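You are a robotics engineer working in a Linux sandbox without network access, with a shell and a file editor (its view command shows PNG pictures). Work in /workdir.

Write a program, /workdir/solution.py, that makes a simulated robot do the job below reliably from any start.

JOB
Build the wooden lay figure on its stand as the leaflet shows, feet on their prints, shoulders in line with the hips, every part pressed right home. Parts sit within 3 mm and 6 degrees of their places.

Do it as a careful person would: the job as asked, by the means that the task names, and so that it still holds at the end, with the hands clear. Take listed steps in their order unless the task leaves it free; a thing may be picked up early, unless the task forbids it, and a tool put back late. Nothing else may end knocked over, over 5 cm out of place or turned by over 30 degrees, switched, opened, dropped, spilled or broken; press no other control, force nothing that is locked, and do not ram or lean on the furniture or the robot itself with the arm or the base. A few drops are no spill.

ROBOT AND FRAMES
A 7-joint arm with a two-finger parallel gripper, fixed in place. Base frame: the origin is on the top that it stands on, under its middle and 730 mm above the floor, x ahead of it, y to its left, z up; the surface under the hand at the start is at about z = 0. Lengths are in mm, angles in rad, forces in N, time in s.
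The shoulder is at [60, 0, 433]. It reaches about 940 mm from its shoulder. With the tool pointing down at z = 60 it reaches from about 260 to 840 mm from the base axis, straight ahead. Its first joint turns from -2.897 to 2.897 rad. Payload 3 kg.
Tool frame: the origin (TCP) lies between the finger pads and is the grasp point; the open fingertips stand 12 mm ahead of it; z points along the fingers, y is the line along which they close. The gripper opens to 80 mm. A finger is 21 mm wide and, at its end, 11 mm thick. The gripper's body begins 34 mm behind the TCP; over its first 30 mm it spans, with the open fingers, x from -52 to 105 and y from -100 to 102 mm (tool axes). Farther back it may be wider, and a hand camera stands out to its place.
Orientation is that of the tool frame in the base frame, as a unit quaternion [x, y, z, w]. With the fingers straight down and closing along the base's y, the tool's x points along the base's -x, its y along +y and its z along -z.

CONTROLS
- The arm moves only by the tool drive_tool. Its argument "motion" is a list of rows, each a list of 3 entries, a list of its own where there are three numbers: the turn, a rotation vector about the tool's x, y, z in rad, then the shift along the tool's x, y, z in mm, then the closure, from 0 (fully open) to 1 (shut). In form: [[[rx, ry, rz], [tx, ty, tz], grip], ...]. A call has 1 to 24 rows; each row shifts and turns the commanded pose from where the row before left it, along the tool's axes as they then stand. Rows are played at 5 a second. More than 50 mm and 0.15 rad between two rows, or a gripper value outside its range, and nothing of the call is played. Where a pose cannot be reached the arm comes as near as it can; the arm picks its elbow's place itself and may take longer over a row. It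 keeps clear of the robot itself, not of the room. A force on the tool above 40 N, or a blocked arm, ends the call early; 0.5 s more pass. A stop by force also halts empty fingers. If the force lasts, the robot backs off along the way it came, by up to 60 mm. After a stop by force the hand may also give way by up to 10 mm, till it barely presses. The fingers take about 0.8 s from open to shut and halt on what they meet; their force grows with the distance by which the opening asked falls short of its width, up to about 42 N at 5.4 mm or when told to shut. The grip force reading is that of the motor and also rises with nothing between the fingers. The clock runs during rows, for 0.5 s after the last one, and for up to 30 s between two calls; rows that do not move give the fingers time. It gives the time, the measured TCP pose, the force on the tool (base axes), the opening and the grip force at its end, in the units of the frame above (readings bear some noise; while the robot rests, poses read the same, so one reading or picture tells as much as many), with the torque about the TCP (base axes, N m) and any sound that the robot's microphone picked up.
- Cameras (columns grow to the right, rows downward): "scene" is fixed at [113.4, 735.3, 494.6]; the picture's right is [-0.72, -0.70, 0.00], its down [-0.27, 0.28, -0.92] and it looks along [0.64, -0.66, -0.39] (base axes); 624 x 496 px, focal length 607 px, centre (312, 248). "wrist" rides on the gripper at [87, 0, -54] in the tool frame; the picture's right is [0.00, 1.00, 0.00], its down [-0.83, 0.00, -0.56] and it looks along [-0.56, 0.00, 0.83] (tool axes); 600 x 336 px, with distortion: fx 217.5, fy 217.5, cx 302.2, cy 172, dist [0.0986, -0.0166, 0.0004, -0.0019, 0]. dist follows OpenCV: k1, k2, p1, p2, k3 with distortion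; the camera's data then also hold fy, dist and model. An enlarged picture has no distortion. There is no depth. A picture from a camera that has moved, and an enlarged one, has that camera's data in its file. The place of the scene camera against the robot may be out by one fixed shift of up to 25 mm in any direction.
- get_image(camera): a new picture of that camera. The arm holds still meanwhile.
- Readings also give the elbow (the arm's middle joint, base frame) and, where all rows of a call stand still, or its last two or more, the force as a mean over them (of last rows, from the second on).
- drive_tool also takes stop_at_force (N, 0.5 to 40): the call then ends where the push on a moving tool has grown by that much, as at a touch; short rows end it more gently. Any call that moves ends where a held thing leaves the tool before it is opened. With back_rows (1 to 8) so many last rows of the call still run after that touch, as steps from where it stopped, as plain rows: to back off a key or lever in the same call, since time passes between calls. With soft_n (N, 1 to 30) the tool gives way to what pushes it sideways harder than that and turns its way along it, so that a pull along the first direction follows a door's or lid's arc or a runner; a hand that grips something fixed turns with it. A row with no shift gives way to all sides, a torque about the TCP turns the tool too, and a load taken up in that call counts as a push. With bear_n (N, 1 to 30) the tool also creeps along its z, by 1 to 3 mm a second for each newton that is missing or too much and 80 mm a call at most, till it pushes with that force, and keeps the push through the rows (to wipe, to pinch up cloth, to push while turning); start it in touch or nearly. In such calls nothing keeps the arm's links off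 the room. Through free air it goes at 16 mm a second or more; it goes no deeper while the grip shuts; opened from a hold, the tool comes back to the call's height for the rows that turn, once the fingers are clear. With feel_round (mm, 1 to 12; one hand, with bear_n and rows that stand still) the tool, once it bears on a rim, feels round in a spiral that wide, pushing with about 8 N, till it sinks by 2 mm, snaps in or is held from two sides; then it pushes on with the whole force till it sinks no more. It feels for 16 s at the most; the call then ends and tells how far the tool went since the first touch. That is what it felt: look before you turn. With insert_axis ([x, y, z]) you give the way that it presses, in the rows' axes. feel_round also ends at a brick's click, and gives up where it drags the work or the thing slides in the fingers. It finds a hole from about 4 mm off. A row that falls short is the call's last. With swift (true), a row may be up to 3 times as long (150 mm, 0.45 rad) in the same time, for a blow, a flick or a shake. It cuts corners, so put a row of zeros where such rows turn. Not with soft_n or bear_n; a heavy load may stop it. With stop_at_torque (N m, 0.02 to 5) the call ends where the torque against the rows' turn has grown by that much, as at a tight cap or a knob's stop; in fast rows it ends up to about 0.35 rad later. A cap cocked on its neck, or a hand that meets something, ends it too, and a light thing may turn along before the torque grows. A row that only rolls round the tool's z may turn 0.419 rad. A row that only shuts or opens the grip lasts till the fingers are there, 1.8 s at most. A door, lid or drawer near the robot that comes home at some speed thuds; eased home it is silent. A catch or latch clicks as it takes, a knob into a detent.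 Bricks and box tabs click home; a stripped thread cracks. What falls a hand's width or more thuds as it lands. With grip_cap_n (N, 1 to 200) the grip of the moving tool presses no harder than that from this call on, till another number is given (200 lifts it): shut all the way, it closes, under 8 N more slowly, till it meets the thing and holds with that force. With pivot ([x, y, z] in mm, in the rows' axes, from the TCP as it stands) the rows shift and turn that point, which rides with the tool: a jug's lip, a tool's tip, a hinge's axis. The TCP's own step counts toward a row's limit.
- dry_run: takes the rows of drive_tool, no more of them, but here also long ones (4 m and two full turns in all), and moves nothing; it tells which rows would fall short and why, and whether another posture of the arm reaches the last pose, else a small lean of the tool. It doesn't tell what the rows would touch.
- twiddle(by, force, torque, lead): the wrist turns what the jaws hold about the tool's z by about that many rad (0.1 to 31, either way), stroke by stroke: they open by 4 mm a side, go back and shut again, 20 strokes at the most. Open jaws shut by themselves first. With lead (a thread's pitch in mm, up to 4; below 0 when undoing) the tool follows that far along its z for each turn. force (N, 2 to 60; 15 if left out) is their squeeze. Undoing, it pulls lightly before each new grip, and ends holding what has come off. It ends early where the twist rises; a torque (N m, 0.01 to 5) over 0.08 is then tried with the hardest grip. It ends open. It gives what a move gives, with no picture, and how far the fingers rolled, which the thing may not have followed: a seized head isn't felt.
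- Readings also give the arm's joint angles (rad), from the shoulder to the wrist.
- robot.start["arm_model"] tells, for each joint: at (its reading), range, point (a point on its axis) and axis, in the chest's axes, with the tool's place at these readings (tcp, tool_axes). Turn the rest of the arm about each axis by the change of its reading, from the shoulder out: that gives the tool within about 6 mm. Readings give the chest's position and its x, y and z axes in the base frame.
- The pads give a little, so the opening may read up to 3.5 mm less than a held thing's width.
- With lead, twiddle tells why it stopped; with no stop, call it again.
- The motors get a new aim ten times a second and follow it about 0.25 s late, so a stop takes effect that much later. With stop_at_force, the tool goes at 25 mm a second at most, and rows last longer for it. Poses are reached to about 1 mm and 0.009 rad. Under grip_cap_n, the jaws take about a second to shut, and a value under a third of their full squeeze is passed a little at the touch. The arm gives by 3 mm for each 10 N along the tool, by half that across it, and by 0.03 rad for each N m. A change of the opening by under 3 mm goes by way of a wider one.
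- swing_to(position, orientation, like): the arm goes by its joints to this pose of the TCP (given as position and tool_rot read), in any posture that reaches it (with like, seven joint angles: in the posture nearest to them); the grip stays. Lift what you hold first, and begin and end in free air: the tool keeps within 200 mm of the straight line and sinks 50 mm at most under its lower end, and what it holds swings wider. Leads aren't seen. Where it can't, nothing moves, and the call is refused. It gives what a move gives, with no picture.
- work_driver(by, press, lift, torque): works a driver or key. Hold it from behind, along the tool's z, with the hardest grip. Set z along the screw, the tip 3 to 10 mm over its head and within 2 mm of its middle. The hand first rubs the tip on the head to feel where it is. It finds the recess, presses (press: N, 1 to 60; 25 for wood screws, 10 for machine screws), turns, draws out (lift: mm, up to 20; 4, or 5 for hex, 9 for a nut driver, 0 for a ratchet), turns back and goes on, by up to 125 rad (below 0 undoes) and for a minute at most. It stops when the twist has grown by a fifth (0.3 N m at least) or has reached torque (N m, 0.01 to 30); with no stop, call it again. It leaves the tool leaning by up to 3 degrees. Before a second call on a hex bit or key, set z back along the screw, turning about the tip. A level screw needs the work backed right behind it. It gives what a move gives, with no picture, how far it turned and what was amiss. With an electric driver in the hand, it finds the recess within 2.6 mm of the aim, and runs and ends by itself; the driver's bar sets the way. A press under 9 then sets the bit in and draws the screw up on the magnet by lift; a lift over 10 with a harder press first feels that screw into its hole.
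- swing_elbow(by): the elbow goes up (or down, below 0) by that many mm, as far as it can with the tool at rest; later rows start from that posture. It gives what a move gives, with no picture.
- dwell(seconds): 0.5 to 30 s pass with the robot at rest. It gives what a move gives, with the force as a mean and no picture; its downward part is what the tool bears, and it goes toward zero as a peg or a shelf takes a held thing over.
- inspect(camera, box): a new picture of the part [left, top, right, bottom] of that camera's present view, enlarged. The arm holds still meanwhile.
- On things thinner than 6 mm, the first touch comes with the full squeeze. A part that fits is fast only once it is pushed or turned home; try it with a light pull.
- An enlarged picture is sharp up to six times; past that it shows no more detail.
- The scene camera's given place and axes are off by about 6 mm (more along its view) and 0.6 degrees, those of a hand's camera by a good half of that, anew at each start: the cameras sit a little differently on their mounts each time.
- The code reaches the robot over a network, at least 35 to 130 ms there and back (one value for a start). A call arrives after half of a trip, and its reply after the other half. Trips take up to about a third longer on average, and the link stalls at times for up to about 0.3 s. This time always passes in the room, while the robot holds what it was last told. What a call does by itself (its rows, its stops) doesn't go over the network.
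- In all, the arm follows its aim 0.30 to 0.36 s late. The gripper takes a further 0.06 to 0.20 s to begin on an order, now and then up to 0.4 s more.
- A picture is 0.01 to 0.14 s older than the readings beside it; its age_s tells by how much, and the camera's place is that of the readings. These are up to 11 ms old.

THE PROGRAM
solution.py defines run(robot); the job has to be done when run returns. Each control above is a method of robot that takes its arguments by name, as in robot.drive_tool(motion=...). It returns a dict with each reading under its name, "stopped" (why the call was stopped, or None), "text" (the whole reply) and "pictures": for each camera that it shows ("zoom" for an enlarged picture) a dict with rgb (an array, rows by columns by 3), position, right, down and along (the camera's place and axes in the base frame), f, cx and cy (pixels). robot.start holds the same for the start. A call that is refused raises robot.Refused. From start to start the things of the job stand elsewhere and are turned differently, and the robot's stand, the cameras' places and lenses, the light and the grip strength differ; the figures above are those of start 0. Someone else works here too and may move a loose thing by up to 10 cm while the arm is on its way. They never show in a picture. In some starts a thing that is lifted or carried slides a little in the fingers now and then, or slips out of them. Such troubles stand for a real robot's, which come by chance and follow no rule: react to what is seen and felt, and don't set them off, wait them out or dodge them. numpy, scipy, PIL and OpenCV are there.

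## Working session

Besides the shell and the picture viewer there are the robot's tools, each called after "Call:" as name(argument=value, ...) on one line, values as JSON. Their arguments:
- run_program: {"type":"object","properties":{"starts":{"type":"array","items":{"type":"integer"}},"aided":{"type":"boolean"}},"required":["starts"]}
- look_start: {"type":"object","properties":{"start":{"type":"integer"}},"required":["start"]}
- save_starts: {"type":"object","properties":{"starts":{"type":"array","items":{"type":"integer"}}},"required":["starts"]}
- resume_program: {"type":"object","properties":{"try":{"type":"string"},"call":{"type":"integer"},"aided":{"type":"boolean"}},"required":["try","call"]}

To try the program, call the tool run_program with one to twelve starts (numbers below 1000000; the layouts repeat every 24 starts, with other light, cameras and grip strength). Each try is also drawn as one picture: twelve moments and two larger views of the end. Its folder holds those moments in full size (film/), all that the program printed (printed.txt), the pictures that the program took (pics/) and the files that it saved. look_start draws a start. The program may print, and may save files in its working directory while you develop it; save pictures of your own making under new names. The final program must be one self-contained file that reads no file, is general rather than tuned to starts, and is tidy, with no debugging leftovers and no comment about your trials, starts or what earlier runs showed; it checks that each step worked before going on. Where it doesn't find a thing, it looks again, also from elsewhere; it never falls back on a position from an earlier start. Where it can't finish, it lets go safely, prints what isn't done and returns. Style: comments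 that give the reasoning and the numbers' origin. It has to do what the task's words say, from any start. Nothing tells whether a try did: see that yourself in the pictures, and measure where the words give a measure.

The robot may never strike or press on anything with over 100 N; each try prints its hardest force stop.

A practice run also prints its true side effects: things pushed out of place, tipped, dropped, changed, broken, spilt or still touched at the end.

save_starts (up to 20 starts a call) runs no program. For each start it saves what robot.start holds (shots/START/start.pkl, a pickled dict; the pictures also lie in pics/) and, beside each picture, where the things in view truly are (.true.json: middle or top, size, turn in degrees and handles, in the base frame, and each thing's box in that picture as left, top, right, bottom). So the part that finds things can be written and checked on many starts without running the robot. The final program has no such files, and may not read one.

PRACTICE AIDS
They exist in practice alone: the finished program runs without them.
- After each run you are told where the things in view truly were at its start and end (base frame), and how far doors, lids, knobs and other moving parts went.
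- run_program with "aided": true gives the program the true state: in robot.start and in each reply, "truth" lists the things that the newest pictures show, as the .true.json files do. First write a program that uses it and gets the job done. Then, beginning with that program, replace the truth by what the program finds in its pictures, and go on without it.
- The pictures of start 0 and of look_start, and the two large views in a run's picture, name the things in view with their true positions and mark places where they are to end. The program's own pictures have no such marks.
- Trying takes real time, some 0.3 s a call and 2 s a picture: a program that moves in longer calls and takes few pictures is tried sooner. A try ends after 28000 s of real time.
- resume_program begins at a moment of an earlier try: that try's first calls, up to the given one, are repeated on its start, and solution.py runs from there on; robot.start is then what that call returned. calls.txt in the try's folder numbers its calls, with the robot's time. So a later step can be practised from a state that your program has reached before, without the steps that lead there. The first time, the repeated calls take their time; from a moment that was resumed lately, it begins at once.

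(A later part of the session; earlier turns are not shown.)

```bash
cd /workdir && cat src/f_find.py src/g_parts.py
```

```text
# ---------------------------------------------------------------------------
# Finding things in pictures, without knowing where they are.
# ---------------------------------------------------------------------------
FLAT = (8, 8, 0.05, 0.002, 0.002, 0.2)  # the doubt in the pose of a thing that stands on a known level
FIXED = (0.01, 0.01, 0.01, 1e-5, 1e-5, 1e-5)


def warmth(view):
    """log(red / blue): hardly changed by shade. The table is about 0.45 above the mat, wood 0.7 or more."""
    return np.log((view.smooth[..., 0] + 8) / (view.smooth[..., 2] + 8))


def sample(view, image, points):
    """The image's values where the points show, NaN where they don't."""
    pixels = view.project(points)
    column, row = np.moveaxis(np.clip(np.round(pixels), 0, view.size - 1).astype(int), -1, 0)
    return np.where(view.shows(pixels), image[row, column], np.nan)


def ring(a, b, z, count=16):
    return np.c_[a * np.cos(circle(count)), b * np.sin(circle(count)), np.full(count, z)]


def nearest_views(views, point, count):
    usable = [v for v in views if v.shows(v.project(point), 5) and not hidden(v, point[None], hand_blockers(v))]
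    return sorted(usable, key=lambda view: view.grain(point))[:count]


def best_fit(shape, starts, views, searches, doubt, others=(), **options):
    """Fit from each of the starting poses and keep the best."""
    bodies = [Body(shape, start, doubt, **options) for start in starts]
    for body in bodies:
        fit([body], views, searches, others)
    return max(bodies, key=lambda body: body.support)


def spot_stand(view, around, span):
    """The middle of a warm disc of the stand's size with the cool mat all round it, or None."""
    places = grid(np.arange(-span, span, 7.0) + around[0], np.arange(-span, span, 7.0) + around[1], [-TABLE_LEVEL])
    image = warmth(view)
    # Quartiles, since parts or a finger may cover some of either ring.
    inside = np.percentile(sample(view, image, places[:, None] + ring(48, 48, 0)), 25, axis=1)
    outside = np.percentile(sample(view, image, places[:, None] + ring(82, 82, MAT_LEVEL)), 70, axis=1)
    rise = np.nan_to_num(inside - outside)
    likely = np.flatnonzero(rise > 0.45)
    if not len(likely):
        return None
    best = places[likely[np.argmax((rise - outside)[likely])]]  # the leaflet's discs have warmer surroundings
    return places[likely][norm(places[likely] - best) < 30].mean(0)


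def slide_onto(view, bodies, span):
    """The shift across the view, of up to `span` mm, that lays the most of the bodies' outlines on edges."""
    outlines = [outline_in(view, body, hand_blockers(view))[1:3] for body in bodies]
    pixels, normals = map(np.concatenate, zip(*outlines))
    grain = view.grain(bodies[0].pose[:3, 3])
    # In red, both kinds of wood stand out from the mat. The blur lets outlines count that are 2 mm off.
    red = cv2.GaussianBlur(np.log(view.smooth[..., 0] + 20), (0, 0), 1.5 / grain)
    slopes = np.dstack(np.gradient(red)[::-1]) / grain
    shifts = grid(*[np.arange(-span, span, 1.5)] * 2)
    at = cv2.remap(slopes, np.float32(pixels + shifts[:, None] / grain), None, cv2.INTER_NEAREST)
    return view.eye[:3, :2] @ shifts[np.argmax(np.tanh(abs((at * normals).sum(2)) / 0.08).sum(1))]


def find_leaflet(views, bench):
    """The leaflet's pose, behind the mat where its two dark drawings fit best, or None."""
    x, y, yaw = grid(np.arange(-280, 281, 8), MAT_LOW[1] - np.arange(0, 140, 7), np.arange(-0.3, 0.31, 0.04)).T
    places = bench @ turn(np.outer(yaw, EZ))
    places[:, :3, 3] = apply(bench, np.c_[x, y, np.full(len(x), TABLE_LEVEL)])
    total = 0
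    for middle_x, middle_z, a, b in DRAWINGS:
        on_board = LEAFLET_LEAN @ shift(middle_x, 0, middle_z) @ swing(EZ, EY)
        rings = apply(on_board, np.r_[ring(a - 7, b - 7, 0, 10), ring(a + 7, b + 7, 0, 10)])
        points = rings @ places[:, :3, :3].swapaxes(1, 2) + places[:, None, :3, 3]
        for view in views:
            light = sample(view, np.log(view.smooth.mean(2) + 8), points)
            total = total + np.clip(np.nan_to_num(light[:, 10:] - light[:, :10]), -0.5, 0.5).mean(1)
    board = best_fit(LEAFLET, [places[np.argmax(total)]], views, (10, 5, 3), FLAT)
    return board.pose if board.support > 0.35 else None


# ---------------------------------------------------------------------------
# Finding the loose parts: which pixels show wood, what volume fits those
# pixels in all the views, and which part in which pose fits that volume.
# ---------------------------------------------------------------------------
class Part(Body):
    """A piece of the figure. `sure` says whether its kind and pose are beyond doubt."""

    def __init__(self, kind, where, doubt=FIXED, pinch=None):
        """The doubt is in the base's axes about its middle or, if it is held, in the tool's about the `pinch`."""
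        pivot = apply(where, SHAPES[kind].centre) if pinch is None else pinch
        super().__init__(SHAPES[kind], where, doubt, pinch is not None, inv(where) @ shift(*pivot))
        self.kind, self.sure, self.likely, self.merit = kind, False, False, 0.0

    def middle(self):
        return apply(self.pose, self.shape.centre)

    def twins(self, count=12):
        """Poses in which it looks just the same."""
        spins = circle(LOOKALIKES.get(self.kind, count))
        if len(spins) == count:  # a round part: begin with its y level, as fingers would close on it
            spins = spins + np.arctan2(self.pose[2, 1], self.pose[2, 0])
        return self.pose @ turn(np.outer(spins, EZ))

    def like(self, other, within):
        """Whether the other is of its kind and has no point more than `within` mm from its place on this one."""
        corners = np.c_[self.shape.corners, np.ones(len(self.shape.corners))].T
        distances = np.linalg.norm((self.twins(36) - other.pose) @ corners, axis=1)
        return self.kind == other.kind and distances.max(1).min() < within


def table_edges(views, bench, known):
    """The table's low and high corner in the bench's frame: beyond its edges lies the warmer floor."""
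    table, images = known.copy(), [warmth(view) for view in views]
    for axis in (0, 1):  # at the two low sides stand the robot and the leaflet
        edge = MAT_HIGH[axis] + np.arange(14, 300, 3)
        lines = grid(edge, np.linspace(MAT_LOW[1 - axis], MAT_HIGH[1 - axis], 40), [TABLE_LEVEL])
        lines = apply(bench, lines[:, [axis, 1 - axis, 2]]).reshape(len(edge), -1, 3)
        colours = np.concatenate([sample(view, image, lines) for view, image in zip(views, images)], 1)
        rise = colours - colours[0]
        share = (rise > 0.12).sum(1) / (np.isfinite(rise).sum(1) + 15)
        if share.max() > 0.3:  # glare may bleach over half of the floor
            table[1, axis] = edge[np.argmax(share > 0.7 * share.max())]
    return table


def evidence(view, world):
    """For each pixel: up to 1 if it shows loose wood, down to -1 if it shows none, 0 if there is no telling."""
    pixels, bench, table = np.dstack(np.meshgrid(*map(np.arange, view.size))), world.bench, world.table
    high, low = (apply(inv(bench), view.on_level(pixels, bench[2, 3] + z)) for z in (MAT_LEVEL, TABLE_LEVEL))
    covered, misleading, disc = np.zeros((3, *pixels.shape[:2]), np.uint8)
    for shape, where in hand_blockers(view) + [(b.shape, b.place_in(view)) for b in world.fixtures() + world.in_hand()]:
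        for mask in {DISC: [disc], LEAFLET: [misleading], RACK: [covered]}.get(shape, [covered, misleading]):
            view.draw(shape, where, mask=mask)
    covered, misleading, disc = (cv2.dilate(mask, np.ones((5, 5))) > 0 for mask in (covered, misleading, disc))
    desk = ((low[..., :2] > table[0] + 5) & (low[..., :2] < table[1] - 5)).all(-1) & ~misleading
    image, (red, light, blue) = warmth(view), np.moveaxis(view.smooth, 2, 0)
    mat, bare = on_mat(high, -5) & ~covered & ~disc, desk & ~on_mat(high, 12) & ~covered & ~disc
    if (mat | bare).sum() < 3000:
        return np.zeros(image.shape, np.float32)
    plain = np.percentile(image[bare], 30) if bare.sum() > 1500 else np.percentile(image[mat], 30) + 0.38
    # Shade warms the table a little and glare cools it, so its warmth is taken at each brightness.
    levels = np.arange(0, 256, 10)
    curve = [image[bare & (abs(light - level) < 6)] for level in levels]
    curve = [min(np.percentile(c, 40), plain + 0.12 * (1 - level / 255)) if len(c) > 100 else plain
             for c, level in zip(curve, levels)]
    lead = np.interp(light, [110, 255], [0.38, 0.1])  # wood is that much warmer than an equally bright table
    wood = (image - np.interp(light, levels, curve) - 0.45 * lead) / (0.25 * lead)
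    if mat.sum() > 1500:  # on the dark mat, brightness gives away even the wood that glare has bleached
        dark, cool = np.percentile(light[mat], 50), np.percentile(image[mat], 40)
        wood = np.where(mat, np.maximum((image - cool - 0.5) / 0.15, (light - 0.5 * dark - 115) / 25), wood)
    wood[disc] = 0
    if (disc & ~covered).sum() > 500:  # the disc is as warm as the parts, but they are yellower, by about 0.1
        hue = np.percentile(((light - blue) / np.maximum(red - blue, 1))[disc & ~covered], 40)
        wood[disc] = (((light - blue - hue * (red - blue)) / (light + 20) - 0.05) / 0.035)[disc]
    wood = cv2.morphologyEx(np.clip(wood, -1, 1).astype(np.float32), cv2.MORPH_CLOSE, np.ones((5, 5)))  # pins, slots
    return np.where(wood > 0, wood * desk, wood * ~covered * np.where(light > 240, 0.4, 1)).astype(np.float32)


class Hull:
    """A grid in the bench's frame: near 1 where all the views see wood, near -1 where some see none."""

    CELL = 2.5

    def __init__(self, views, maps, world, low, high):
        self.origin, self.floor = np.array(low, float), world.floor
        count = ((np.array(high) - low) / self.CELL).astype(int) + 1
        sums = np.zeros((*count[::-1], 2), np.float32)
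        for view, wood in zip(views, maps):
            both = np.dstack([np.maximum(wood, 0), np.maximum(-wood, 0)])
            lens = np.array([[view.f, 0, view.middle[0]], [0, view.f, view.middle[1]], [0, 0, 1]])
            for k in range(count[2]):
                level = inv(view.eye) @ world.bench @ shift(*self.origin + k * self.CELL * EZ)
                sums[k] += cv2.warpPerspective(both, lens @ (level[:3, [0, 1, 3]] * [self.CELL, self.CELL, 1]),
                                               count[:2].tolist(), flags=cv2.INTER_LINEAR | cv2.WARP_INVERSE_MAP)
        yes, no = sums.T
        # Two views must agree on wood, and one clear sight through a cell outweighs two of wood.
        self.values = np.full(count, -1, np.float32)
        self.values[1:-1, 1:-1, 1:-1] = ((yes - 2.5 * no - 1.2) / (yes + 2.5 * no + 1.2))[1:-1, 1:-1, 1:-1]

    def at(self, points):
        cells = np.moveaxis(np.round((points - self.origin) / self.CELL).astype(int), -1, 0)
        return self.values.ravel()[np.ravel_multi_index(cells, self.values.shape, mode="clip")]

    def matters(self, blob):
        """A lump of over 0.8 cm3 (the neck has 2.3) that doesn't float."""
        return len(blob) * self.CELL ** 3 > 800 and (blob[:, 2] - self.floor(blob)).min() < 22

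    def blobs(self):
        """The points of each lump, the largest first."""
        labels = ndimage.label(self.values > 0.1)[0]
        points, mine = np.argwhere(labels) * self.CELL + self.origin, labels[labels > 0]
        return sorted(filter(self.matters, (points[mine == k] for k in np.unique(mine))), key=len, reverse=True)

    def search(self, shape, lie, blob, chance):
        """The pose, at rest and about as `lie` has it, in which the shape fills the most of the blob: (mm3, pose).

        Each round keeps the best of a few hundred poses and scatters new ones round them.
        """
        core, middle, count = shape.core, shape.core.mean(0), 300
        spins = turn(np.outer(chance.uniform(0, 2 * np.pi, count), EZ))
        rots = (spins @ turn(chance.normal(0, 0.25, (count, 3)) * (chance.random((count, 1)) < 0.5)) @ lie)[:, :3, :3]
        places = blob[chance.integers(len(blob), size=count)]
        places[::2] = blob.mean(0) + chance.normal(0, 2, (count // 2, 3))
        for scatter in np.geomspace(1, 0.15, 9):
            low = (shape.corners - middle) @ rots.swapaxes(1, 2) + places[:, None]
            places[:, 2] += (self.floor(low) - low[..., 2]).max(1)
            filled = self.at((core - middle) @ rots.swapaxes(1, 2) + places[:, None]).mean(1)
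            best = np.argsort(-filled)[:15]
            found = filled[best[0]] * shape.volume, pose(rots[best[0]], places[best[0]]) @ shift(*-middle)
            noise = scatter * chance.normal(size=(count, 6)) * (np.arange(count) >= len(best))[:, None]
            parents = np.resize(best, count)
            rots, places = turn(0.25 * noise[:, 3:])[:, :3, :3] @ rots[parents], places[parents] + 4 * noise[:, :3]
        return found


def lies(kind):
    """The ways in which a part can come to rest."""
    on_back, on_side = turn(np.pi / 2 * EX), turn(np.pi / 2 * EY)
    if kind == "arm":
        return [on_back, inv(on_back), turn(2 * EY), turn(-2 * EY)]
    sideways = {"foot": [on_side, inv(on_side)], "pelvis": [on_side], "chest": [on_side]}
    return [np.eye(4), on_back] + sideways.get(kind, [])


class Finder:
    """Explains the wood in a set of views, part by part."""

    def __init__(self, views, world):
        self.views, self.world, self.known = views, world, world.fixtures() + world.in_hand()
        self.maps = [evidence(view, world) for view in views]

    def explain(self, part):
        self.known.append(part)
        for view, wood in zip(self.views, self.maps):
            wood[(cv2.dilate(view.draw(part.shape, part.pose), np.ones((3, 3))) > 0) & (wood > 0)] = 0

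    def rate(self, kind, where):
        """The part, fitted from a first guess. Its merit grows with the wooden pixels that it accounts for."""
        part = Part(kind, where, (3, 3, 3, 0.15, 0.15, 0.15))
        fit([part], nearest_views(self.views, part.middle(), 6), (4, 2.5, 1.5), self.known)
        inside = np.concatenate([wood[view.draw(part.shape, part.pose, (LIGHT, DARK)) > 0] * view.grain(part.middle())
                                 for view, wood in zip(self.views, self.maps)])
        part.merit = inside.sum() * part.support
        part.likely = part.support > 0.42 and inside.sum() > 0.25 * abs(inside).sum() + 30
        return part

    def readings(self, hull, blob, kinds):
        """The parts and poses that the blob may be, the best first."""
        guesses = [(*hull.search(SHAPES[kind], lie, blob, self.world.chance), kind) for kind in kinds
                   for lie in lies(kind) if SHAPES[kind].volume < 3.5 * len(blob) * hull.CELL ** 3]
        guesses.sort(key=lambda guess: -guess[0])
        tried = []
        for _, where, kind in guesses[:6]:
            # A hull hardly tells a part's two ends apart, so it is also tried turned round.
            middle = shift(*apply(where, SHAPES[kind].core.mean(0)))
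            flips = [HALF_TURN] if kind == "foot" or kind != "arm" and where[2, 2] < 0.7 else []
            for flip in [np.eye(4)] + flips:
                start = Part(kind, self.world.bench @ middle @ flip @ inv(middle) @ where)
                if not any(start.like(other, 3) for other in tried):
                    tried.append(start)
        return sorted((self.rate(start.kind, start.pose) for start in tried), key=lambda part: -part.merit)

    def find(self, wanted, expected, low, high):
        """Parts for the list of kinds, as far as they are found, and the points of the lumps left over."""
        sites, strays = [], []
        for guess in expected:  # these need no search if they are still there
            part = self.rate(guess.kind, guess.pose)
            if part.likely and part.support > 0.5 and part.like(guess, 6):
                sites.append([part])
                self.explain(part)
        blobs = Hull(self.views, self.maps, self.world, low, high).blobs()
        while blobs:
            blob = blobs.pop(0)
            hull = Hull(self.views, self.maps, self.world, blob.min(0) - 25, blob.max(0) + 25)
            blob = blob[hull.at(blob) > 0.1]  # what the parts found so far leave of it
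            if hull.matters(blob):
                site = [part for part in self.readings(hull, blob, sorted(set(wanted))) if part.likely]
                if site:
                    sites.append(site)
                    self.explain(site[0])
                    blobs.append(blob)
                else:
                    strays.append(apply(self.world.bench, blob))
        # The kit is known, so each site gets the kind that suits the whole best.
        choices = [[next((part for part in site if part.kind == kind), None) for kind in wanted] for site in sites]
        worth = np.reshape([[part.merit if part else 0 for part in row] for row in choices], (len(sites), len(wanted)))
        chosen = {i: choices[i][j] for i, j in zip(*linear_sum_assignment(-worth)) if choices[i][j]}
        for i, part in chosen.items():
            rival = max((other.merit for other in sites[i] if not other.like(part, 5)), default=0)
            part.sure = part.support > 0.6 and rival < 0.8 * part.merit
        strays += [apply(site[0].pose, site[0].shape.skin) for i, site in enumerate(sites) if i not in chosen]
        return list(chosen.values()), strays
```

```bash
cd /workdir && cat src/b_shapes.py && cat exp/slant.py && cat t/ev.py && cat t/sim.py | head -80
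```

```text
# ---------------------------------------------------------------------------
# The kit. Sizes were measured in enlarged pictures of the parts. Each part's
# origin is the mouth of its bore (an arm's: the root of its peg), z is up as
# it sits in the figure, y is the figure's front.
# ---------------------------------------------------------------------------
PIN_LENGTH = 10.0
PEG_LENGTH = 15.8
LEG_X = 14.4       # the stand's pins and the pelvis' bores, to either side of the middle
SHOULDER_X = 17.9  # the slots in the chest and in the rack, likewise
MAT_THICKNESS = 8.0
STAND_HEIGHT = 20.0


def pin(z, x=0.0):
    return lathe([(0, 2.47), (7.5, 2.47), (9, 2.03), (PIN_LENGTH, 1.2)], STEEL, shift(x, 0, z))


def oblong(a, b):
    return np.array([(-a, -b), (a, -b), (a, b), (-a, b)])


def bore(x=0.0):
    return lathe([(-0.05, 2.8), (0, 2.8)], MARK, shift(x, 0, 0))


def slots(z):
    return [prism(oblong(4.2, 2.3), z, z + 0.05, MARK, shift(s * SHOULDER_X, 0, 0)) for s in (-1, 1)]


def limb(a, b, profile):
    """A turned piece from a to b; the profile's heights are shares of that length."""
    span = np.subtract(b, a)
    return lathe([(row[0] * norm(span), *row[1:]) for row in profile], LIGHT, shift(*a) @ swing(EZ, span))


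def toe(sections):
    """The front of a foot, from rows of (y, half width, underside, top)."""
    a = circle(SIDES)
    return np.array([np.c_[w * np.sin(a), np.full(SIDES, y), (high + low + (high - low) * np.cos(a)) / 2]
                     for y, w, low, high in sections]), LIGHT


def footprint(x):
    a = np.linspace(0, np.pi, 11)
    end = 9.62 * np.c_[np.cos(a), np.sin(a)]
    return prism(np.r_[end + [x, 18.92], [x, -2.58] - end], 0, 0.05, LIGHT)


SHOULDER, ELBOW, WRIST, FINGERS = np.array([(19.4, 0, -2.0), (40.8, 0, -42.9), (22.9, 0, -75.6), (14.7, 0, -95.0)])
SHAPES = {name: Shape(lofts) for name, lofts in {
    "foot": [lathe([(0, 8.05), (10.8, 8.05), (13, 6.45)], LIGHT),
             lathe([(13, 5.4), (16.4, 7.55), (20, 6.35)], LIGHT), pin(20), bore(),
             toe([(6, 6, 0.3, 11), (12, 7.95, 0.2, 10.1), (18, 8.15, 0.2, 8.3), (23, 7.5, 0.2, 6.6),
                  (27, 5, 0.5, 4.3), (28, 2.7, 0.8, 3.1)])],
    "shin": [lathe([(0, 6.5), (12, 6.8), (24, 7.9), (36, 9.05), (44, 8.85), (52, 8.1), (56, 7)], LIGHT),
             pin(56), bore()],
    "thigh": [lathe([(0, 6), (2.5, 7.35), (6, 8.1), (9.5, 7.8), (12, 6.75)], DARK), pin(64), bore(),
              lathe([(12, 7.45), (24, 9.2), (36, 10.3), (48, 11.4), (56, 11.15), (61, 9.8), (64, 7.8)], LIGHT)],
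    "pelvis": [lathe([(0, 24.6, 13.4), (1.5, 26, 15.2), (10, 26.1, 16.4), (19, 22.5, 15), (26.5, 18.5, 13.2),
                      (28, 16.5, 12.3)], LIGHT), pin(28), bore(-LEG_X), bore(LEG_X)],
    "waist": [lathe([(0, 9.45), (4, 12.1), (8.5, 12.9), (13, 12.15), (17, 9.5)], DARK), pin(17), bore()],
    "chest": [lathe([(0, 15, 11), (1.5, 16.2, 12.8), (10, 19, 14.4), (23, 24, 16.9), (32, 26.7, 16.6),
                     (42, 27.4, 13.7), (44, 25.8, 12)], LIGHT), pin(44), bore(), *slots(44)],
    "neck": [lathe([(0, 7.4), (3, 7.25), (8, 6.6), (13, 6.7), (16, 6.5)], DARK), pin(16), bore()],
    "head": [lathe([(0, 5.85), (3, 8.2), (8, 10.2), (14, 11.85), (20, 12.65), (25, 11.85), (29, 10), (32, 6.85),
                    (34, 2)], LIGHT), bore()],
    "arm": [ball(SHOULDER, 8.8, DARK), ball(ELBOW, 6.55, DARK), ball(WRIST, 4.6, DARK),
            limb(SHOULDER, ELBOW, [(0.1, 5.85), (0.35, 7.7), (0.6, 7), (0.92, 5.9)]),
            limb(ELBOW, WRIST, [(0.08, 5.3), (0.35, 6.5), (0.6, 5.65), (0.94, 4.2)]),
            limb(WRIST, FINGERS, [(0.15, 3.6, 3.6), (0.45, 3.7, 4.5), (1, 2.5, 2.5)]),
            box((-4.6, -3.35, 0), (12, 3.35, 3.7)),
            (np.array([np.c_[oblong(a, b), [z] * 4] for z, a, b in
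                       ((-PEG_LENGTH, 2.8, 1.0), (-13.4, 3.85, 2), (0, 3.85, 2))]), STEEL)],
}.items()}
TOE = np.array([0, 21, 7.3])  # a point on top of the foot, well clear of the ankle
HEIGHT = {"foot": 20, "shin": 56, "thigh": 64, "pelvis": 28, "waist": 17, "chest": 44, "neck": 16, "head": 34}
LOOKALIKES = {"foot": 1, "arm": 1, "pelvis": 2, "chest": 2}  # how often in a turn each looks alike; the rest are round


def entered(kind):
    """The height over its place at which 3 mm of a part's pin or peg are in the hole."""
    return (PEG_LENGTH if kind == "arm" else PIN_LENGTH) - 3


def leaflet_steps():
    """The leaflet's steps 2 to 10: each a kind of part and its places on the stand."""
    z = 0
    for kind in ("foot", "shin", "thigh", "pelvis", "waist", "chest", "arm", "neck", "head"):
        if kind == "arm":
            yield kind, [shift(0, 0, z) @ turn(a * EZ) @ shift(SHOULDER_X, 0, 0) for a in circle(2)]
        else:
            yield kind, [shift(x, 0, z) for x in ((-LEG_X, LEG_X) if kind in ("foot", "shin", "thigh") else (0,))]
            z += HEIGHT[kind]


STEPS = list(leaflet_steps())

# The mat with its studs and the rack for the arms is one piece, the bench. The stand sits loose in its middle; the
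# origin of both is the middle of the stand's top.
MAT_LEVEL = -STAND_HEIGHT
TABLE_LEVEL = MAT_LEVEL - MAT_THICKNESS
MAT_LOW, MAT_HIGH = np.array([-310, -160]), np.array([310, 180])
RACK_TOP = shift(-190, -85, MAT_LEVEL + 109.3)
RACK_SLOTS = [RACK_TOP @ turn(a * EZ) @ shift(SHOULDER_X, 0, 0) for a in (0, np.pi)]
PRINTS = Shape([footprint(-LEG_X), footprint(LEG_X), pin(0, -LEG_X), pin(0, LEG_X)])
DISC = Shape([lathe([(MAT_LEVEL, 60), (-6, 60), (0, 54)], DARK)], gap=1.5)
MAT = Shape([box((*MAT_LOW, TABLE_LEVEL), (*MAT_HIGH, MAT_LEVEL))], gap=4)
MAT_RIM = MAT.points[MAT.points[:, 2] == MAT_LEVEL]
RACK = Shape([box(low, high, where=RACK_TOP) for low, high in (
    ((-26.2, -8, -19), (26.2, 8, 0)), ((-8, -7.5, -104.3), (8, 7.5, -19)), ((-25, -15, -109.3), (25, 15, -104.3)))],
    gap=1.2)
STUDS = Shape([lathe([(0, 2.2), (7, 2.2)], STEEL, shift(x, y, MAT_LEVEL))
               for x, y in (*itertools.product((140, 225), (105, 20, -70)), (75, -110), (-225, 30))])

# The leaflet leans back by 30 degrees; its origin is the middle of its lower edge. Its two darkest drawings
# (middle x and z, half width and height) serve as landmarks.
LEAFLET_LEAN = turn([np.radians(30), 0, 0])
DRAWINGS = [(-150, 45, 35, 35), (150, 218, 45, 20)]
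LEAFLET = Shape([box((-210, -2, 0), (210, 0, 304), where=LEAFLET_LEAN)] + [
    lathe([(0, a, b), (0.05, a, b)], MARK, LEAFLET_LEAN @ shift(x, 0, z) @ swing(EZ, EY))
    for x, z, a, b in DRAWINGS], gap=4)

# The robot's own foot plate with the drum under it, and its column and post, in the base frame.
PLATE = Shape([box((-205, -131, 65), (147, 213, 100)), lathe([(0, 125), (65, 125)], STEEL)], gap=3)
COLUMNS = Shape([lathe([(100, 73, 93), (150, 70, 70), (240, 60, 60), (400, 60, 60)], STEEL, shift(60, 0, 0)),
                 lathe([(100, 27), (850, 27)], STEEL, shift(-165, 180, 0))], gap=5)

# ---------------------------------------------------------------------------
# The hand, in the tool frame, measured in the scene camera's pictures.
# ---------------------------------------------------------------------------
GROOVE = 2.5  # where the two V grooves of a pad cross, along z
HALF_TURN = turn([0, 0, np.pi])
# Boxes (low corner, high corner). A finger is given for y > 0, with its pad's face at y = 0.
FINGER_BOXES = np.array([((-9.8, 0, -7.5), (9.8, 15, 9.5)),     # the pad
                         ((-7, 0, 9.5), (7, 15, 12.3)),         # its tip, between the cut corners
                         ((-10.5, 6.5, -14), (10.5, 21, -7.5)),  # the slant
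                         ((-11, 10, -36), (11, 26, -14))])
TIP_EDGE = np.array([7, 0, 12.3])  # the middle of one of the two long edges that the shut fingertips make
PALM_BOXES = np.array([((-21, -101, -105), (21, 103, -33)),     # the body
                       ((-53, -18, -87), (-21, 18, -45)),       # the plug opposite the camera
                       ((72, -15, -88), (110, 15, -48)),        # the camera
                       ((21, -8, -98), (80, 8, -66)),           # its rod
                       ((-34, -95, -145), (34, 103, -105)),     # buttons and cable of the last link
                       ((-46, -46, -250), (46, 46, -96))])      # the last link
FINGER = Shape([box(*b) for b in FINGER_BOXES + [[-0.3], [0.3]]], gap=4)
PALM = Shape([box(*b) for b in PALM_BOXES], gap=20)
# The body touches things sooner than it looks; its bulk was measured by feel, as a box and three balls.
BULK_BOXES = np.r_[[((-33, -101, -105), (33, 103, -33))], PALM_BOXES[1:]]
BULK_CENTRES, BULK_RADII = np.array([(0, 56, -79), (0, -56, -84), (0, 0, -112)]), np.array([55.5, 54, 57])
KNUCKLE = Shape([ball((0, 0, 0), 62, STEEL)], gap=20)  # a row of these makes up the forearm and the wrist


def hand_blockers(view):
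    """The parts of the robot that may hide things in a view, each with its pose."""
    fingers = [(FINGER, view.tool @ side @ shift(0, view.opening / 2, 0)) for side in (np.eye(4), HALF_TURN)]
    if view.name == "wrist":
        return fingers
    return fingers + [(PALM, view.tool)] + [(KNUCKLE, shift(*middle)) for middle in view.links]


def run(controls):
    import builtins
    b=Builder(controls); w=b.world
    while not b.surveyed: b.advance()
    G=globals(); H=holds
    G['holds']=lambda p:[(shift(0,0,16.4)@turn(a*EZ)@DOWN,15.1,0) for a in (0,np.pi)]
    feet=sorted([p for p in w.loose if p.kind=='foot'],key=lambda p:norm(p.middle()))
    foot=feet.pop(0)
    for sl,h in ((25,15),(15,28),(0,45),(30,8),(35,0),(35,4),(40,0),(45,0),(30,15),(35,12)):
        G['restings']=lambda kind:[(turn(np.radians(sl)*a),h,0) for a in (EY,-EY)]
        try:
            m=parking(w,foot,13); b.fetch(m); b.measure(); b.set_down()
        except Trouble as e: print('trouble',e); break
        controls.dwell(seconds=1)
        p=w.loose.pop(); T=controls.get_image(camera='scene')['truth']; T=T['things'] if isinstance(T,dict) else T
        t=min((t for t in T if 'foot' in t['name']),key=lambda t:norm(np.array(t['centre'])-p.middle()))
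        print(sl,h,'tilt',t.get('tilt'),'moved',np.round(np.array(t['centre'])-p.middle(),1),'yaw',t['yaw'],np.degrees(heading(p.pose)),flush=True)
        foot=Part('foot',shift(*t['centre'])@turn(np.radians(t['yaw']-180)*EZ)@shift(*-SHAPES['foot'].centre)); w.loose.append(foot)
        if t.get('tilt',0)>10:
            if not feet: break
            foot=feet.pop(0)
from dev import *
class C: pass
def events(r): return getlog(r)['ev']
def world_of(r,st,D=None):
    D=D or getlog(r); c=C(); c.start=D['start']; w=World(Robot(c)); R=w.robot
    R.tool,R.q,R.opening,R.mount,R.scene_eye=st['tool'],st['q'],st['opening'],st['mount'],st['scene_eye']
    w.bench,w.leaflet,w.table,w.strays,w.shunned=st['bench'],st['leaflet'],st['table'],st['strays'],st['shunned']
    w.stand=st.get('stand',st['bench'])
    w.built=[(k,next(h for kk,hs in STEPS for h in hs if kk==k and np.allclose(h,p))) for k,p in st['built']]
    w.loose=[]
    for k,p,s in st['loose']: w.loose.append(Part(k,p)); w.loose[-1].sure=s
    if st['held']: w.held=Part(*st['held'],IN_HAND,np.array([0,0,2.5]))
    return w
def at(r,call,tag=None):
    D=getlog(r); e=next(e for e in D['ev'] if e[0]!='truth' and e[1]>=call and (tag is None or e[0]==tag)); return world_of(r,e[2],D),undump(e[3])
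if __name__=='__main__':
    r=sys.argv[1]; ims=[]
    for c in sys.argv[2:]:
        w,V=at(r,int(c)); B=[w.figure(FIXED)]+([w.held] if w.held else [])+w.loose
        ims+=[overlay(v,B,k=720/v.size[0]) for v in V[-3:]]
    mont(ims,'v/a.jpg',2,1)
from dev import *
import os
class C: pass
def offline(L):
    c=C(); c.start=pickle.load(open(f'shots/{L}/start.pkl','rb')); c.start.setdefault('stopped',None); c.start.setdefault('text','')
    w=World(Robot(c)); T=truth_of(L); nm=lambda t:t['name'].split()[-1].replace('ball','waist').replace('piece','neck')
    st=([t for t in T if nm(t)=='stand']+[dict(t,centre=apply(shift(*t['centre'])@turn(np.radians(t['yaw']-180)*EZ),[0,-10,0])) for t in T if nm(t)=='mat'])[0]; w.bench=shift(*st['centre'][:2],28)@turn(np.radians(st['yaw']-180)*EZ)
    w.stand=w.bench
    lf=([t for t in T if nm(t)=='leaflet']+[dict(centre=apply(w.bench,[0,-301,0]),yaw=st['yaw'])])[0]; w.leaflet=shift(*lf['centre'][:2],0)@turn(np.radians(lf['yaw']-180)*EZ)@shift(0,96.5,0)
    w.table=np.array([[-710,-480],[440,220.]])
    if os.path.exists(f't/parts{L}.pkl'): w.loose=[Part(k,p) for k,p in pickle.load(open(f't/parts{L}.pkl','rb'))]
    else:
        w.loose=[]
        for t in T:
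            k=nm(t)
            if k not in SHAPES: continue
            if k=='arm':
                if t['tilt']<10: w.loose.append(Part(k,min((w.bench@s for s in RACK_SLOTS),key=lambda p:norm(p[:3,3]-t['centre']))))
                else: w.loose.append(Part(k,shift(*t['centre'])@turn(np.radians(t['yaw'])*EZ)@turn(np.pi/2*EX)@shift(*-SHAPES[k].centre)))
            else: w.loose.append(Part(k,shift(*t['centre'])@turn(np.radians(t['yaw']-180)*EZ)@shift(*-SHAPES[k].centre)))
    return w
def desc(m):
    if not np.isfinite(m.cost): return 'NONE'
    tl=lambda s:np.degrees(np.arccos(-s.tool[2,2]))
    return '%.1f w%.0f c%d,%d t%d>%d'%(m.cost,m.width,m.contact[0],m.contact[2],tl(m.take),tl(m.leave))
def advance(w,kind):
    for k,homes in STEPS:
        if k==kind: break
        w.built+=[(k,h) for h in homes]; w.loose=[p for p in w.loose if p.kind!=k]
def topview(w,extra=(),k=.62):
    sp=w.space(); P=sp.columns.T; im=np.zeros((int(1150*k),int(950*k),3),np.uint8)
    f=lambda p:np.clip(np.c_[(p[:,0]-50)*k,(750-p[:,1])*k].astype(int),0,[im.shape[1]-1,im.shape[0]-1])
    P=P[np.argsort(P[:,2])]; c=cv2.applyColorMap(np.clip(P[:,2]*.8+30,0,255).astype(np.uint8)[:,None],cv2.COLORMAP_TURBO)[:,0]
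    u=f(P); im[u[:,1],u[:,0]]=c
    for p in w.loose: cv2.putText(im,p.kind,tuple((f(p.middle()[None])[0]+[8,-8]).tolist()),0,.4,(255,255,255))
    for e in extra:
        for q in f(e): cv2.circle(im,tuple(q.tolist()),1,(255,0,255))
    return im
if __name__=='__main__':
  for L in map(int,sys.argv[1:]):
    w=offline(L); o=[]; t0=time.time()
    for kind,homes in STEPS:
        homes=list(homes)
        while homes:
            P=[p for p in w.loose if p.kind==kind]
            if not P: o.append(kind+' missing'); w.built.append((kind,homes.pop())); continue
            t=time.time(); M=[Move(p,source_of(w,p),homes_of(w,p,homes)) for p in P]; m=max(M,key=lambda m:m.cost)
            if m.cost>2.5: o.append('%s@%s %s (%.0fs)'%(kind,np.round(m.part.middle()[:2]).astype(int),desc(m),time.time()-t))
            k=0 if m.cost==np.inf else int(np.argmin([norm((w.bench@h-m.leave.place)[:3,3]) for h in homes]))
            w.built.append((kind,homes.pop(k))); w.loose.remove(m.part)
    print(L,'%.0fs'%(time.time()-t0),' | '.join(o),flush=True)
```

```bash
cd /workdir && cat src/d_robot.py src/e_space.py
```

```text
# ---------------------------------------------------------------------------
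# The robot: its kinematics, its moves and its cameras.
# ---------------------------------------------------------------------------
DOWN = pose(np.diag([-1.0, 1.0, -1.0]))  # fingers down, closing along y
FULLY_OPEN = 80.0
GIVE = 0.35  # mm for each N, of the arm and the figure together
TOUCH = 8.0  # N: well above the readings' noise, and too little to shift the mat
CRAMPED = 0.1  # rad: any nearer to the end of a joint's range, a swing picks another posture than the one asked for


class Trouble(Exception):
    """A step did not work out; whoever catches this has to look again."""


class Dangling(Trouble):
    """The held part hangs from the fingers in some unknown way."""


class Kinematics:
    """The arm model of robot.start, for many postures at once."""

    def __init__(self, start):
        model, chest = start["arm_model"], pose(np.transpose(start["chest axes"]), start["chest position"])
        self.zero = np.array(model["at"])
        # The model is good to about 6 mm, so a little of each end of a joint's range is left unused.
        self.low, self.high = (np.array(model["range"]) + [0.05, -0.05]).T
        self.points = apply(chest, model["point"])
        self.axes = unit(np.array(model["axis"]) @ chest[:3, :3].T)
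        self.crosses = np.cross(np.eye(3), self.axes[:, None])
        self.tool = chest @ pose(np.transpose(model["tool_axes"]), model["tcp"])

    def forward(self, q):
        """For each posture: the tool's pose, a point on each joint's axis, and those axes."""
        moved, points, axes = np.tile(np.eye(4), (len(q), 1, 1)), [], []
        for point, axis, cross, angle in zip(self.points, self.axes, self.crosses, (q - self.zero).T[..., None, None]):
            rot = moved[:, :3, :3]
            points.append(rot @ point + moved[:, :3, 3])
            axes.append(rot @ axis)
            moved[:, :3, :3] = rot @ (np.eye(3) + np.sin(angle) * cross + (1 - np.cos(angle)) * (cross @ cross))
            moved[:, :3, 3] = points[-1] - moved[:, :3, :3] @ point
        return moved @ self.tool, np.stack(points, 1), np.stack(axes, 1)

    def leeway(self, q):
        """How far each posture is from the end of a joint's range."""
        return np.minimum(q - self.low, self.high - q).min(-1)

    def links(self, q):
        """For each posture, the middles of the balls that make up the forearm and the wrist."""
        _, points, axes = self.forward(q)
        elbow, wrist, last = points[:, [3, 4, 6]].swapaxes(0, 1)
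        last = last + axes[:, 6] * ((wrist - last) * axes[:, 6]).sum(1, keepdims=True)
        balls = [wrist + share * (elbow - wrist) for share in (0, 0.15, 0.3, 0.45, 0.6, 0.8, 1)]
        balls += [b + side * 65 * axes[:, 5] for b in balls[:3] for side in (-1, 1)] + [(wrist + last) / 2, last]
        return np.stack(balls, 1)

    def guess(self, goals, twist):
        """Elbow up and facing the wrist, the last joint taking up the tool's heading."""
        wrist = goals[:, :3, 3] - 200 * goals[:, :3, 2] - self.points[0]
        facing = np.arctan2(wrist[:, 1], wrist[:, 0])
        roll = facing - np.arctan2(goals[:, 1, 0] + goals[:, 0, 1], goals[:, 0, 0] - goals[:, 1, 1]) + np.pi - twist
        middle = (self.low[6] + self.high[6]) / 2
        q = np.tile([0, 0.4, 0, 1.9, 0, 0.9, 0], (len(goals), 1)) + np.outer(twist != 0, [0, 0, 0, 0.8, 0, -0.7, 0])
        q[:, 0], q[:, 4], q[:, 6] = facing, twist, (roll - middle + np.pi) % (2 * np.pi) - np.pi + middle
        return q

    def solve(self, goals, seed=None, twist=0.0):
        """Postures for the tool poses, and the strain of each: 0 is easy, 1 is awkward, inf is out of reach.

        They lie near the `seed` posture or, without one, have the forearm rolled by about `twist`.
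        """
        goals = np.reshape(goals, (-1, 4, 4))
        twist = np.broadcast_to(twist, len(goals))
        q = self.guess(goals, twist) if seed is None else np.tile(seed, (len(goals), 1))
        for round_ in range(32):
            tools, points, axes = self.forward(q)
            # Lengths are counted in units of 300 mm, about a link, to weigh as much as angles.
            miss = np.c_[(goals - tools)[:, :3, 3] / 300, rotvec(goals[:, :3, :3] @ tools[:, :3, :3].swapaxes(1, 2))]
            rates = np.concatenate([np.cross(axes, tools[:, None, :3, 3] - points) / 300, axes], 2)
            agility = rates.swapaxes(1, 2) @ rates
            if seed is not None and abs(miss).max() < 1e-4:
                break
            urge = (rates @ miss[..., None])[..., 0]
            rates = rates * ~((q <= self.low) & (urge < 0) | (q >= self.high) & (urge > 0))[..., None]
            # The spare joint keeps the elbow up and the forearm as asked; the last rounds only close the gap.
            wish = np.zeros_like(q)
            if seed is None and round_ < 20:
                wish[:, 2], wish[:, 4] = -0.3 * q[:, 2] * (twist == 0), 0.1 * (twist - q[:, 4])
            rest = miss - (wish[:, None] @ rates)[:, 0]
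            damped = rates.swapaxes(1, 2) @ rates + 1e-3 * np.eye(6)
            change = wish + (rates @ np.linalg.solve(damped, rest[..., None]))[..., 0]
            q = np.clip(q + change * np.minimum(1, 0.35 / (abs(change).max(1, keepdims=True) + 1e-9)),
                        self.low, self.high)
        agility = np.sqrt(np.maximum(np.linalg.eigvalsh(agility)[:, 0], 0))
        strain = np.clip(1 - agility / 0.3, 0, 1) + 0.7 * np.clip(1 - self.leeway(q) / 0.3, 0, 1) + 0.3 * abs(q[:, 2])
        return q, np.where((norm(miss) < 0.003) & (agility > 0.06), strain, np.inf)


def camera_pose(picture):
    u, _, v = np.linalg.svd(np.c_[picture["right"], picture["down"], picture["along"]])
    return pose(u @ v, picture["position"])


class Robot:
    """The controls, with the latest readings and what is known of the cameras' true places."""

    def __init__(self, controls):
        self.controls, self.lenses = controls, controls.start["pictures"]
        self.kinematics = Kinematics(controls.start)
        self.closure, self.latched = 0.0, 0  # the latter counts the joints' snaps, less their pops
        self.read(controls.start)
        self.given_mount = inv(self.tool) @ camera_pose(self.lenses["wrist"])
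        self.mount = self.given_mount
        self.scene_eye = camera_pose(self.lenses["scene"])

    def read(self, reply):
        self.tool = pose(Rotation.from_quat(reply["tool_rot"]).as_matrix(), reply["position"])
        self.q, self.opening = np.array(reply["joint angles"]), reply["grip_width"]
        self.force, self.stopped = np.array(reply["force"]), reply["stopped"]
        self.listen(reply)

    def listen(self, reply):
        sounds = " ".join(line for line in reply["text"].splitlines() if line.startswith("heard"))
        self.latched += sounds.count("snap") - sounds.count("pop")

    def rows_to(self, goal, pace):
        """Rows for a straight move of at most `pace` mm a row. They count from the measured pose."""
        way, spin = (goal - self.tool)[:3, 3], rotvec(inv(self.tool) @ goal)
        count = int(max(norm(way) / pace, norm(spin) / 0.1)) + 1
        return [[(spin / count).tolist(), (way / count @ (self.tool @ turn(spin * i / count))[:3, :3]).tolist(),
                 self.closure] for i in range(count)]

    def play(self, rows, **options):
        """Play the rows; True if they ran to their end."""
        for first in range(0, len(rows), 24):
            self.read(self.controls.drive_tool(motion=rows[first:first + 24], **options))
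            if self.stopped:
                return False
        return True

    def pause(self, count=1):
        return [[[0, 0, 0], [0, 0, 0], self.closure]] * count

    def drive(self, goal, pace=20.0, **options):
        return self.play(self.rows_to(goal, pace) + self.pause(), **options)

    def feel_to(self, goal, pace=5.0):
        """A straight move among things, which stops at a touch."""
        if not self.drive(goal, pace, stop_at_force=TOUCH):
            raise Trouble(f"a move was stopped ({self.stopped})")

    def settle(self, goal, point, within=0.35):
        """A move ends up to 1 mm off. The readings show that, so shift by what a point of the tool still lacks."""
        for _ in range(4):
            left = apply(goal, point) - apply(self.tool, point)
            if norm(left) < within:
                break
            self.feel_to(shift(*left) @ self.tool)

    def bear(self, push):
        """One step toward a downward push of that many N, giving way to what pushes from the side."""
        way = GIVE * self.force * [0.4, 0.4, 1] - [0, 0, GIVE * push]
        self.drive(shift(*np.maximum(way, -2.2)) @ self.tool, 1.2)

    def open_to(self, width):
        closure = float(np.clip(1 - width / FULLY_OPEN, 0, 1))
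        if closure != self.closure:
            self.closure = closure
            self.play(self.pause(3))

    def swing(self, goal, q, origin=None):
        origin = self.q if origin is None else origin
        try:
            self.read(self.controls.swing_to(position=goal[:3, 3].tolist(), like=q.tolist(),
                                             orientation=Rotation.from_matrix(goal[:3, :3]).as_quat().tolist()))
        except self.controls.Refused as refusal:
            if abs(q - origin).max() > 0.3:  # a long arc strays too far from its chord, but its halves don't
                self.swing_joints((origin + q) / 2, origin)
                self.swing(goal, q, (origin + q) / 2)
            elif self.drive(goal) and norm((goal - self.tool)[:3, 3]) > 5:  # a short one is as good as straight
                raise Trouble(f"the arm refused a swing ({refusal})") from refusal
        if self.stopped:
            raise Trouble(f"a swing was stopped ({self.stopped})")

    def swing_joints(self, q, origin=None):
        self.swing(self.kinematics.forward(q[None])[0][0], q, origin)

    def glide(self, q):
        """Go the way of a swing, but at 100 mm a second, so that a part that slips out isn't flung away."""
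        postures = np.linspace(self.q, q, 400)
        tools = self.kinematics.forward(postures)[0]
        steps = inv(tools[:-1]) @ tools[1:]
        run = np.cumsum(np.maximum(norm(steps[:, :3, 3]) / 20, norm(rotvec(steps)) / 0.1))
        marks = np.r_[0, np.searchsorted(run, np.arange(1, run[-1])), len(run)]
        for first in range(0, len(marks) - 1, 16):
            leg = marks[first:first + 17]
            moves = inv(tools[leg[:-1]]) @ tools[leg[1:]]
            if not self.play([[rotvec(move).tolist(), move[:3, 3].tolist(), self.closure] for move in moves]):
                raise Trouble(f"a carry was stopped ({self.stopped})")
            planned = postures[leg[-1]]  # in rows the arm picks its elbow's place itself
            if abs(self.q - planned).max() > 0.2 and self.kinematics.leeway(planned) > CRAMPED:
                self.swing_joints(planned)

    def eye(self, camera):
        return self.tool @ self.mount if camera == "wrist" else self.scene_eye

    def look(self, point=None, half=0.0, camera="wrist"):
        """A picture of `half` mm above and below a point or, without one, of all that the camera sees."""
        lens = self.lenses[camera]
        size = np.array(np.shape(lens["rgb"])[1::-1])
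        middle, extent = size / 2, size / 2
        if point is not None:
            local = apply(inv(self.eye(camera)), point)
            flat = local[:2] / max(local[2], 1)
            k1, k2 = lens.get("dist", (0, 0))[:2]
            spread = min(flat @ flat, 2.5)  # that of the wrist picture's corners
            middle = lens["f"] * flat * (1 + k1 * spread + k2 * spread ** 2) + [lens["cx"], lens["cy"]]
            extent = extent * np.clip(half * lens["f"] / max(local[2], 1) / extent[1], 1 / 6, 1)
            middle = np.clip(middle, extent, size - extent)
        corners = np.round(np.r_[middle - extent, middle + extent]).astype(int).tolist()
        reply = self.controls.inspect(camera=camera, box=corners)
        self.listen(reply)
        picture = reply["pictures"]["zoom"]
        if camera == "wrist":
            # The camera's axes come with more digits than the tool's.
            self.tool = pose((camera_pose(picture) @ inv(self.given_mount))[:3, :3], self.tool[:3, 3])
        return View(camera, picture, self.eye(camera), self.tool, self.opening, self.kinematics.links(self.q[None])[0])


# ---------------------------------------------------------------------------
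# Keeping clear of things.
# ---------------------------------------------------------------------------
FAR = 30.0   # clearances are not told apart beyond this
ROOMY = 14.0  # enough for a swing, which may stray some mm from the posture asked for
TIGHT = 2.5  # the least for a straight move: a part's place and the hand's are each good to about 1 mm
LINK = 66.0  # the radius of the arm's links, with half the spacing of the points that they are checked against
LEVERS = np.array([900, 900, 500, 600, 330, 330, 130])  # mm that the hand moves at most for a radian of each joint
CRUISE = TABLE_LEVEL + 100  # swings pass over the tallest loose part (82 mm), in case one has been moved
CEILING = 830.0  # the room overhead is unknown, so nothing goes much higher than the elbow, at 760 mm


def box_gaps(x, y, z, boxes):
    """The distance of each point from the nearest of the boxes; 0 inside."""
    squares = 0
    for along, (low, high) in zip((x, y, z), boxes.T.astype(np.float32)):
        squares = squares + np.maximum(np.maximum(low[:, None] - along, along - high[:, None]), 0) ** 2
    return np.sqrt(squares.min(0))


def gaps_to_hand(x, y, z, opening):
    """For points in the tool frame."""
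    gaps = np.minimum(box_gaps(x, abs(y) - np.float32(opening / 2), z, FINGER_BOXES), box_gaps(x, y, z, BULK_BOXES))
    for (_, middle, back), radius in zip(BULK_CENTRES.tolist(), BULK_RADII.tolist()):
        gaps = np.minimum(gaps, np.sqrt(x * x + (y - middle) ** 2 + (z - back) ** 2) - radius)
    return gaps


@cache
def hand_corners(opening):
    """The hand's outermost points, and how far it reaches round each."""
    finger = FINGER_BOXES + [0, opening / 2, 0]
    corners = np.concatenate([grid(*corners.T) for corners in (*finger, *finger * [1, -1, 1], *BULK_BOXES)])
    return np.r_[corners, BULK_CENTRES], np.r_[np.zeros(len(corners)), BULK_RADII]


def on_mat(points, margin=0.0):
    """For points in the bench's frame."""
    within = (points[..., :2] > MAT_LOW - margin) & (points[..., :2] < MAT_HIGH + margin)
    return within[..., 0] & within[..., 1]


class Space:
    """What the robot has to keep clear of: the table, the mat and clouds of points, each with a margin."""

    def __init__(self, kinematics, bench, clouds):
        self.kinematics, self.to_bench = kinematics, inv(bench)
        points = np.concatenate([points for points, _ in clouds])
        self.columns = np.ascontiguousarray(points.T, np.float32)
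        self.margins = np.concatenate([np.full(len(points), margin) for points, margin in clouds])
        self.tree = cKDTree(points)

    def plus(self, points):
        """The same with one more obstacle for the hand, too small to matter to the arm."""
        more = copy(self)
        more.columns = np.hstack([self.columns, np.float32(points.T)])
        more.margins = np.r_[self.margins, np.zeros(len(points))]
        return more

    def height(self, points):
        local = apply(self.to_bench, points)
        return local[..., 2] - np.where(on_mat(local, 1), MAT_LEVEL, TABLE_LEVEL)

    def hand_gap(self, tool, opening):
        back = inv(tool).astype(np.float32)
        x, y, z = back[:3, :3] @ self.columns + back[:3, 3:]
        # All of the hand lies within 120 mm of the tool's axis, and near the fingertips within 70 mm.
        girth = np.where(z < 0, np.float32(120 + FAR), np.float32(70 + FAR))
        near = np.flatnonzero((z < 13 + FAR) & (x * x + y * y < girth * girth))
        gaps = gaps_to_hand(x[near], y[near], z[near], opening) - self.margins[near]
        corners, radii = hand_corners(opening)
        # Brushing the table does no harm, so it may come nearer than other things.
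        return min(gaps.min(initial=FAR), (self.height(apply(tool, corners)) - radii).min() + 1.5)

    def load_gap(self, tool, load):
        """`load` is the skin of a held part in the tool frame."""
        points = apply(tool, load)
        gaps, k = self.tree.query(points, distance_upper_bound=FAR)
        return min((gaps - self.margins[np.minimum(k, len(self.margins) - 1)]).min(), self.height(points).min(), FAR)

    def link_gaps(self, q):
        """The room round the forearm and the wrist, which are taken as balls of LINK mm."""
        (tools, points, axes), balls = self.kinematics.forward(q), self.kinematics.links(q)
        shoulder, wrist, last = points[:, 1], balls[:, 0], balls[:, -1]
        gaps, k = self.tree.query(balls, eps=0.03, distance_upper_bound=LINK + 2 * FAR)
        gaps = np.minimum(gaps - np.r_[self.margins, 0][k], self.height(balls)).min(1) - LINK
        # The robot won't fold its wrist nearer than this to its shoulder, a bar of 170 mm along the second axis.
        for point, least in ((wrist, 150), (wrist + 91 * axes[:, 5], 136), (last - 30 * axes[:, 6], 119)):
            along = np.clip(((point - shoulder) * axes[:, 1]).sum(1, keepdims=True), -85, 85)
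            gaps = np.minimum(gaps, norm(point - shoulder - along * axes[:, 1]) - least)
        return np.minimum(gaps, FAR).clip(max=CEILING - np.maximum(balls[..., 2].max(1), tools[:, 2, 3]))

    def gap(self, tool, opening, load=None):
        return min(self.hand_gap(tool, opening), FAR if load is None else self.load_gap(tool, load))

    def in_the_open(self, tool, opening, load=None, slack=0.0):
        lowest = min((apply(self.to_bench @ tool, points)[:, 2] - radii).min()
                     for points, radii in [hand_corners(opening)] + ([] if load is None else [(load, 0)]))
        return lowest > CRUISE - slack and self.gap(tool, opening, load) > ROOMY + 2 - slack

    def way_out(self, tool, q, opening, load=None, first=None, room=ROOMY):
        """The end (pose, posture) of a straight move from a tight place into the open, or None."""
        back = -tool[:3, 2]
        ways = [back, EZ, back + EZ] + [np.r_[np.cos(a), np.sin(a), up] for up in (3.5, 1.7, 0.7) for a in circle(8)]
        least = min(self.gap(tool, opening, load) - 0.5, 4)
        for way in unit(np.array(ways if first is None else [first] + ways)):
            distance = 3
            while distance < 240:
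                end = shift(*way * distance) @ tool
                gap = self.gap(end, opening, load)
                if gap < least:
                    break
                if distance > 25 and gap > room and self.in_the_open(end, opening, load):
                    postures, strain = self.kinematics.solve([shift(*way * distance / 2) @ tool, end], q)
                    if (np.isfinite(strain).all() and abs(postures - q).max() < 0.9
                            and (self.link_gaps(postures) > [4, ROOMY]).all()):
                        return end, postures[1]
                    break
                distance += np.clip(gap - least, min(distance, 7), 15)
        return None

    def can_swing(self, a, b, opening, load, ends, rooms):
        """The arm keeps to the way less well between its ends, so there it needs more room than it has at those."""
        postures = np.linspace(a, b, int(abs(b - a) @ LEVERS / 12) + 2)  # checked every 12 mm
        least = np.minimum((rooms + 0.08 * abs(postures[:, None] - ends) @ LEVERS).min(1), FAR - 2)
        if (self.link_gaps(postures) < np.minimum(least, rooms.min())).any():
            return False
        tools = self.kinematics.forward(postures)[0]
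        if tools[:, 2, 3].min() < tools[[0, -1], 2, 3].min() - 15:
            return False  # it would sag toward the parts
        order = np.argsort(np.arange(len(tools)) % 5, kind="stable")  # a coarse pass first finds most faults
        return all(self.gap(tools[k], opening, load) >= least[k] for k in order)

    def route(self, start, end, opening, load=None):
        """Postures to swing through from one to another, as low as is clear; None if there is no way."""
        ends = np.array([start, end])
        tools = self.kinematics.forward(ends)[0]
        rooms = np.min([[self.gap(tool, opening, load) for tool in tools], self.link_gaps(ends), [ROOMY] * 2], 0) - 2
        known = {}

        def clear(a, b):
            key = a.tobytes() + b.tobytes()
            if key not in known:
                known[key] = self.can_swing(a, b, opening, load, ends, rooms)
            return known[key]

        def lifted(k, level):
            goal = shift(0, 0, max(level - tools[k, 2, 3], 0)) @ tools[k]
            change = self.kinematics.solve(goal, ends[k])[0][0] - ends[k]  # the nearest posture will do,
            return ends[k] + change / max(1, abs(change[[0, 2]]).max() / 0.4)  # but not one with the elbow flung out

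        if clear(start, end):
            return [end]
        levels = np.arange(tools[:, 2, 3].min() + 45, 520, 45)
        for level in levels:
            up, over = lifted(0, level), lifted(1, level)
            for stops in ([up], [over], [up, over]):
                if all(map(clear, [start] + stops, stops + [end])):
                    return stops + [end]
        # Beside or under something: try detours through postures near the two ends, and high between them.
        chance = np.random.default_rng(0)
        firsts, lasts = [], []
        for _ in range(40):
            for found, home in ((firsts, start), (lasts, end)):
                q = home + chance.normal([0, -0.25, 0, 0, 0, 0, 0], [0.3, 0.25, 0.1, 0.35, 0.3, 0.3, 0.5])
                q = np.clip(q, self.kinematics.low + CRAMPED, self.kinematics.high - CRAMPED)
                if clear(home, q):
                    found.append(q)
            for a, b in [(a, b) for a in firsts[-4:] for b in lasts[-4:]]:
                high = (a + b) / 2 - [0, 0.3, 0, 0.2, 0, 0, 0]
                for stops in ([a, b], [a, high, b]):
                    if all(map(clear, stops, stops[1:])):
                        return stops + [end]
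        return None
```

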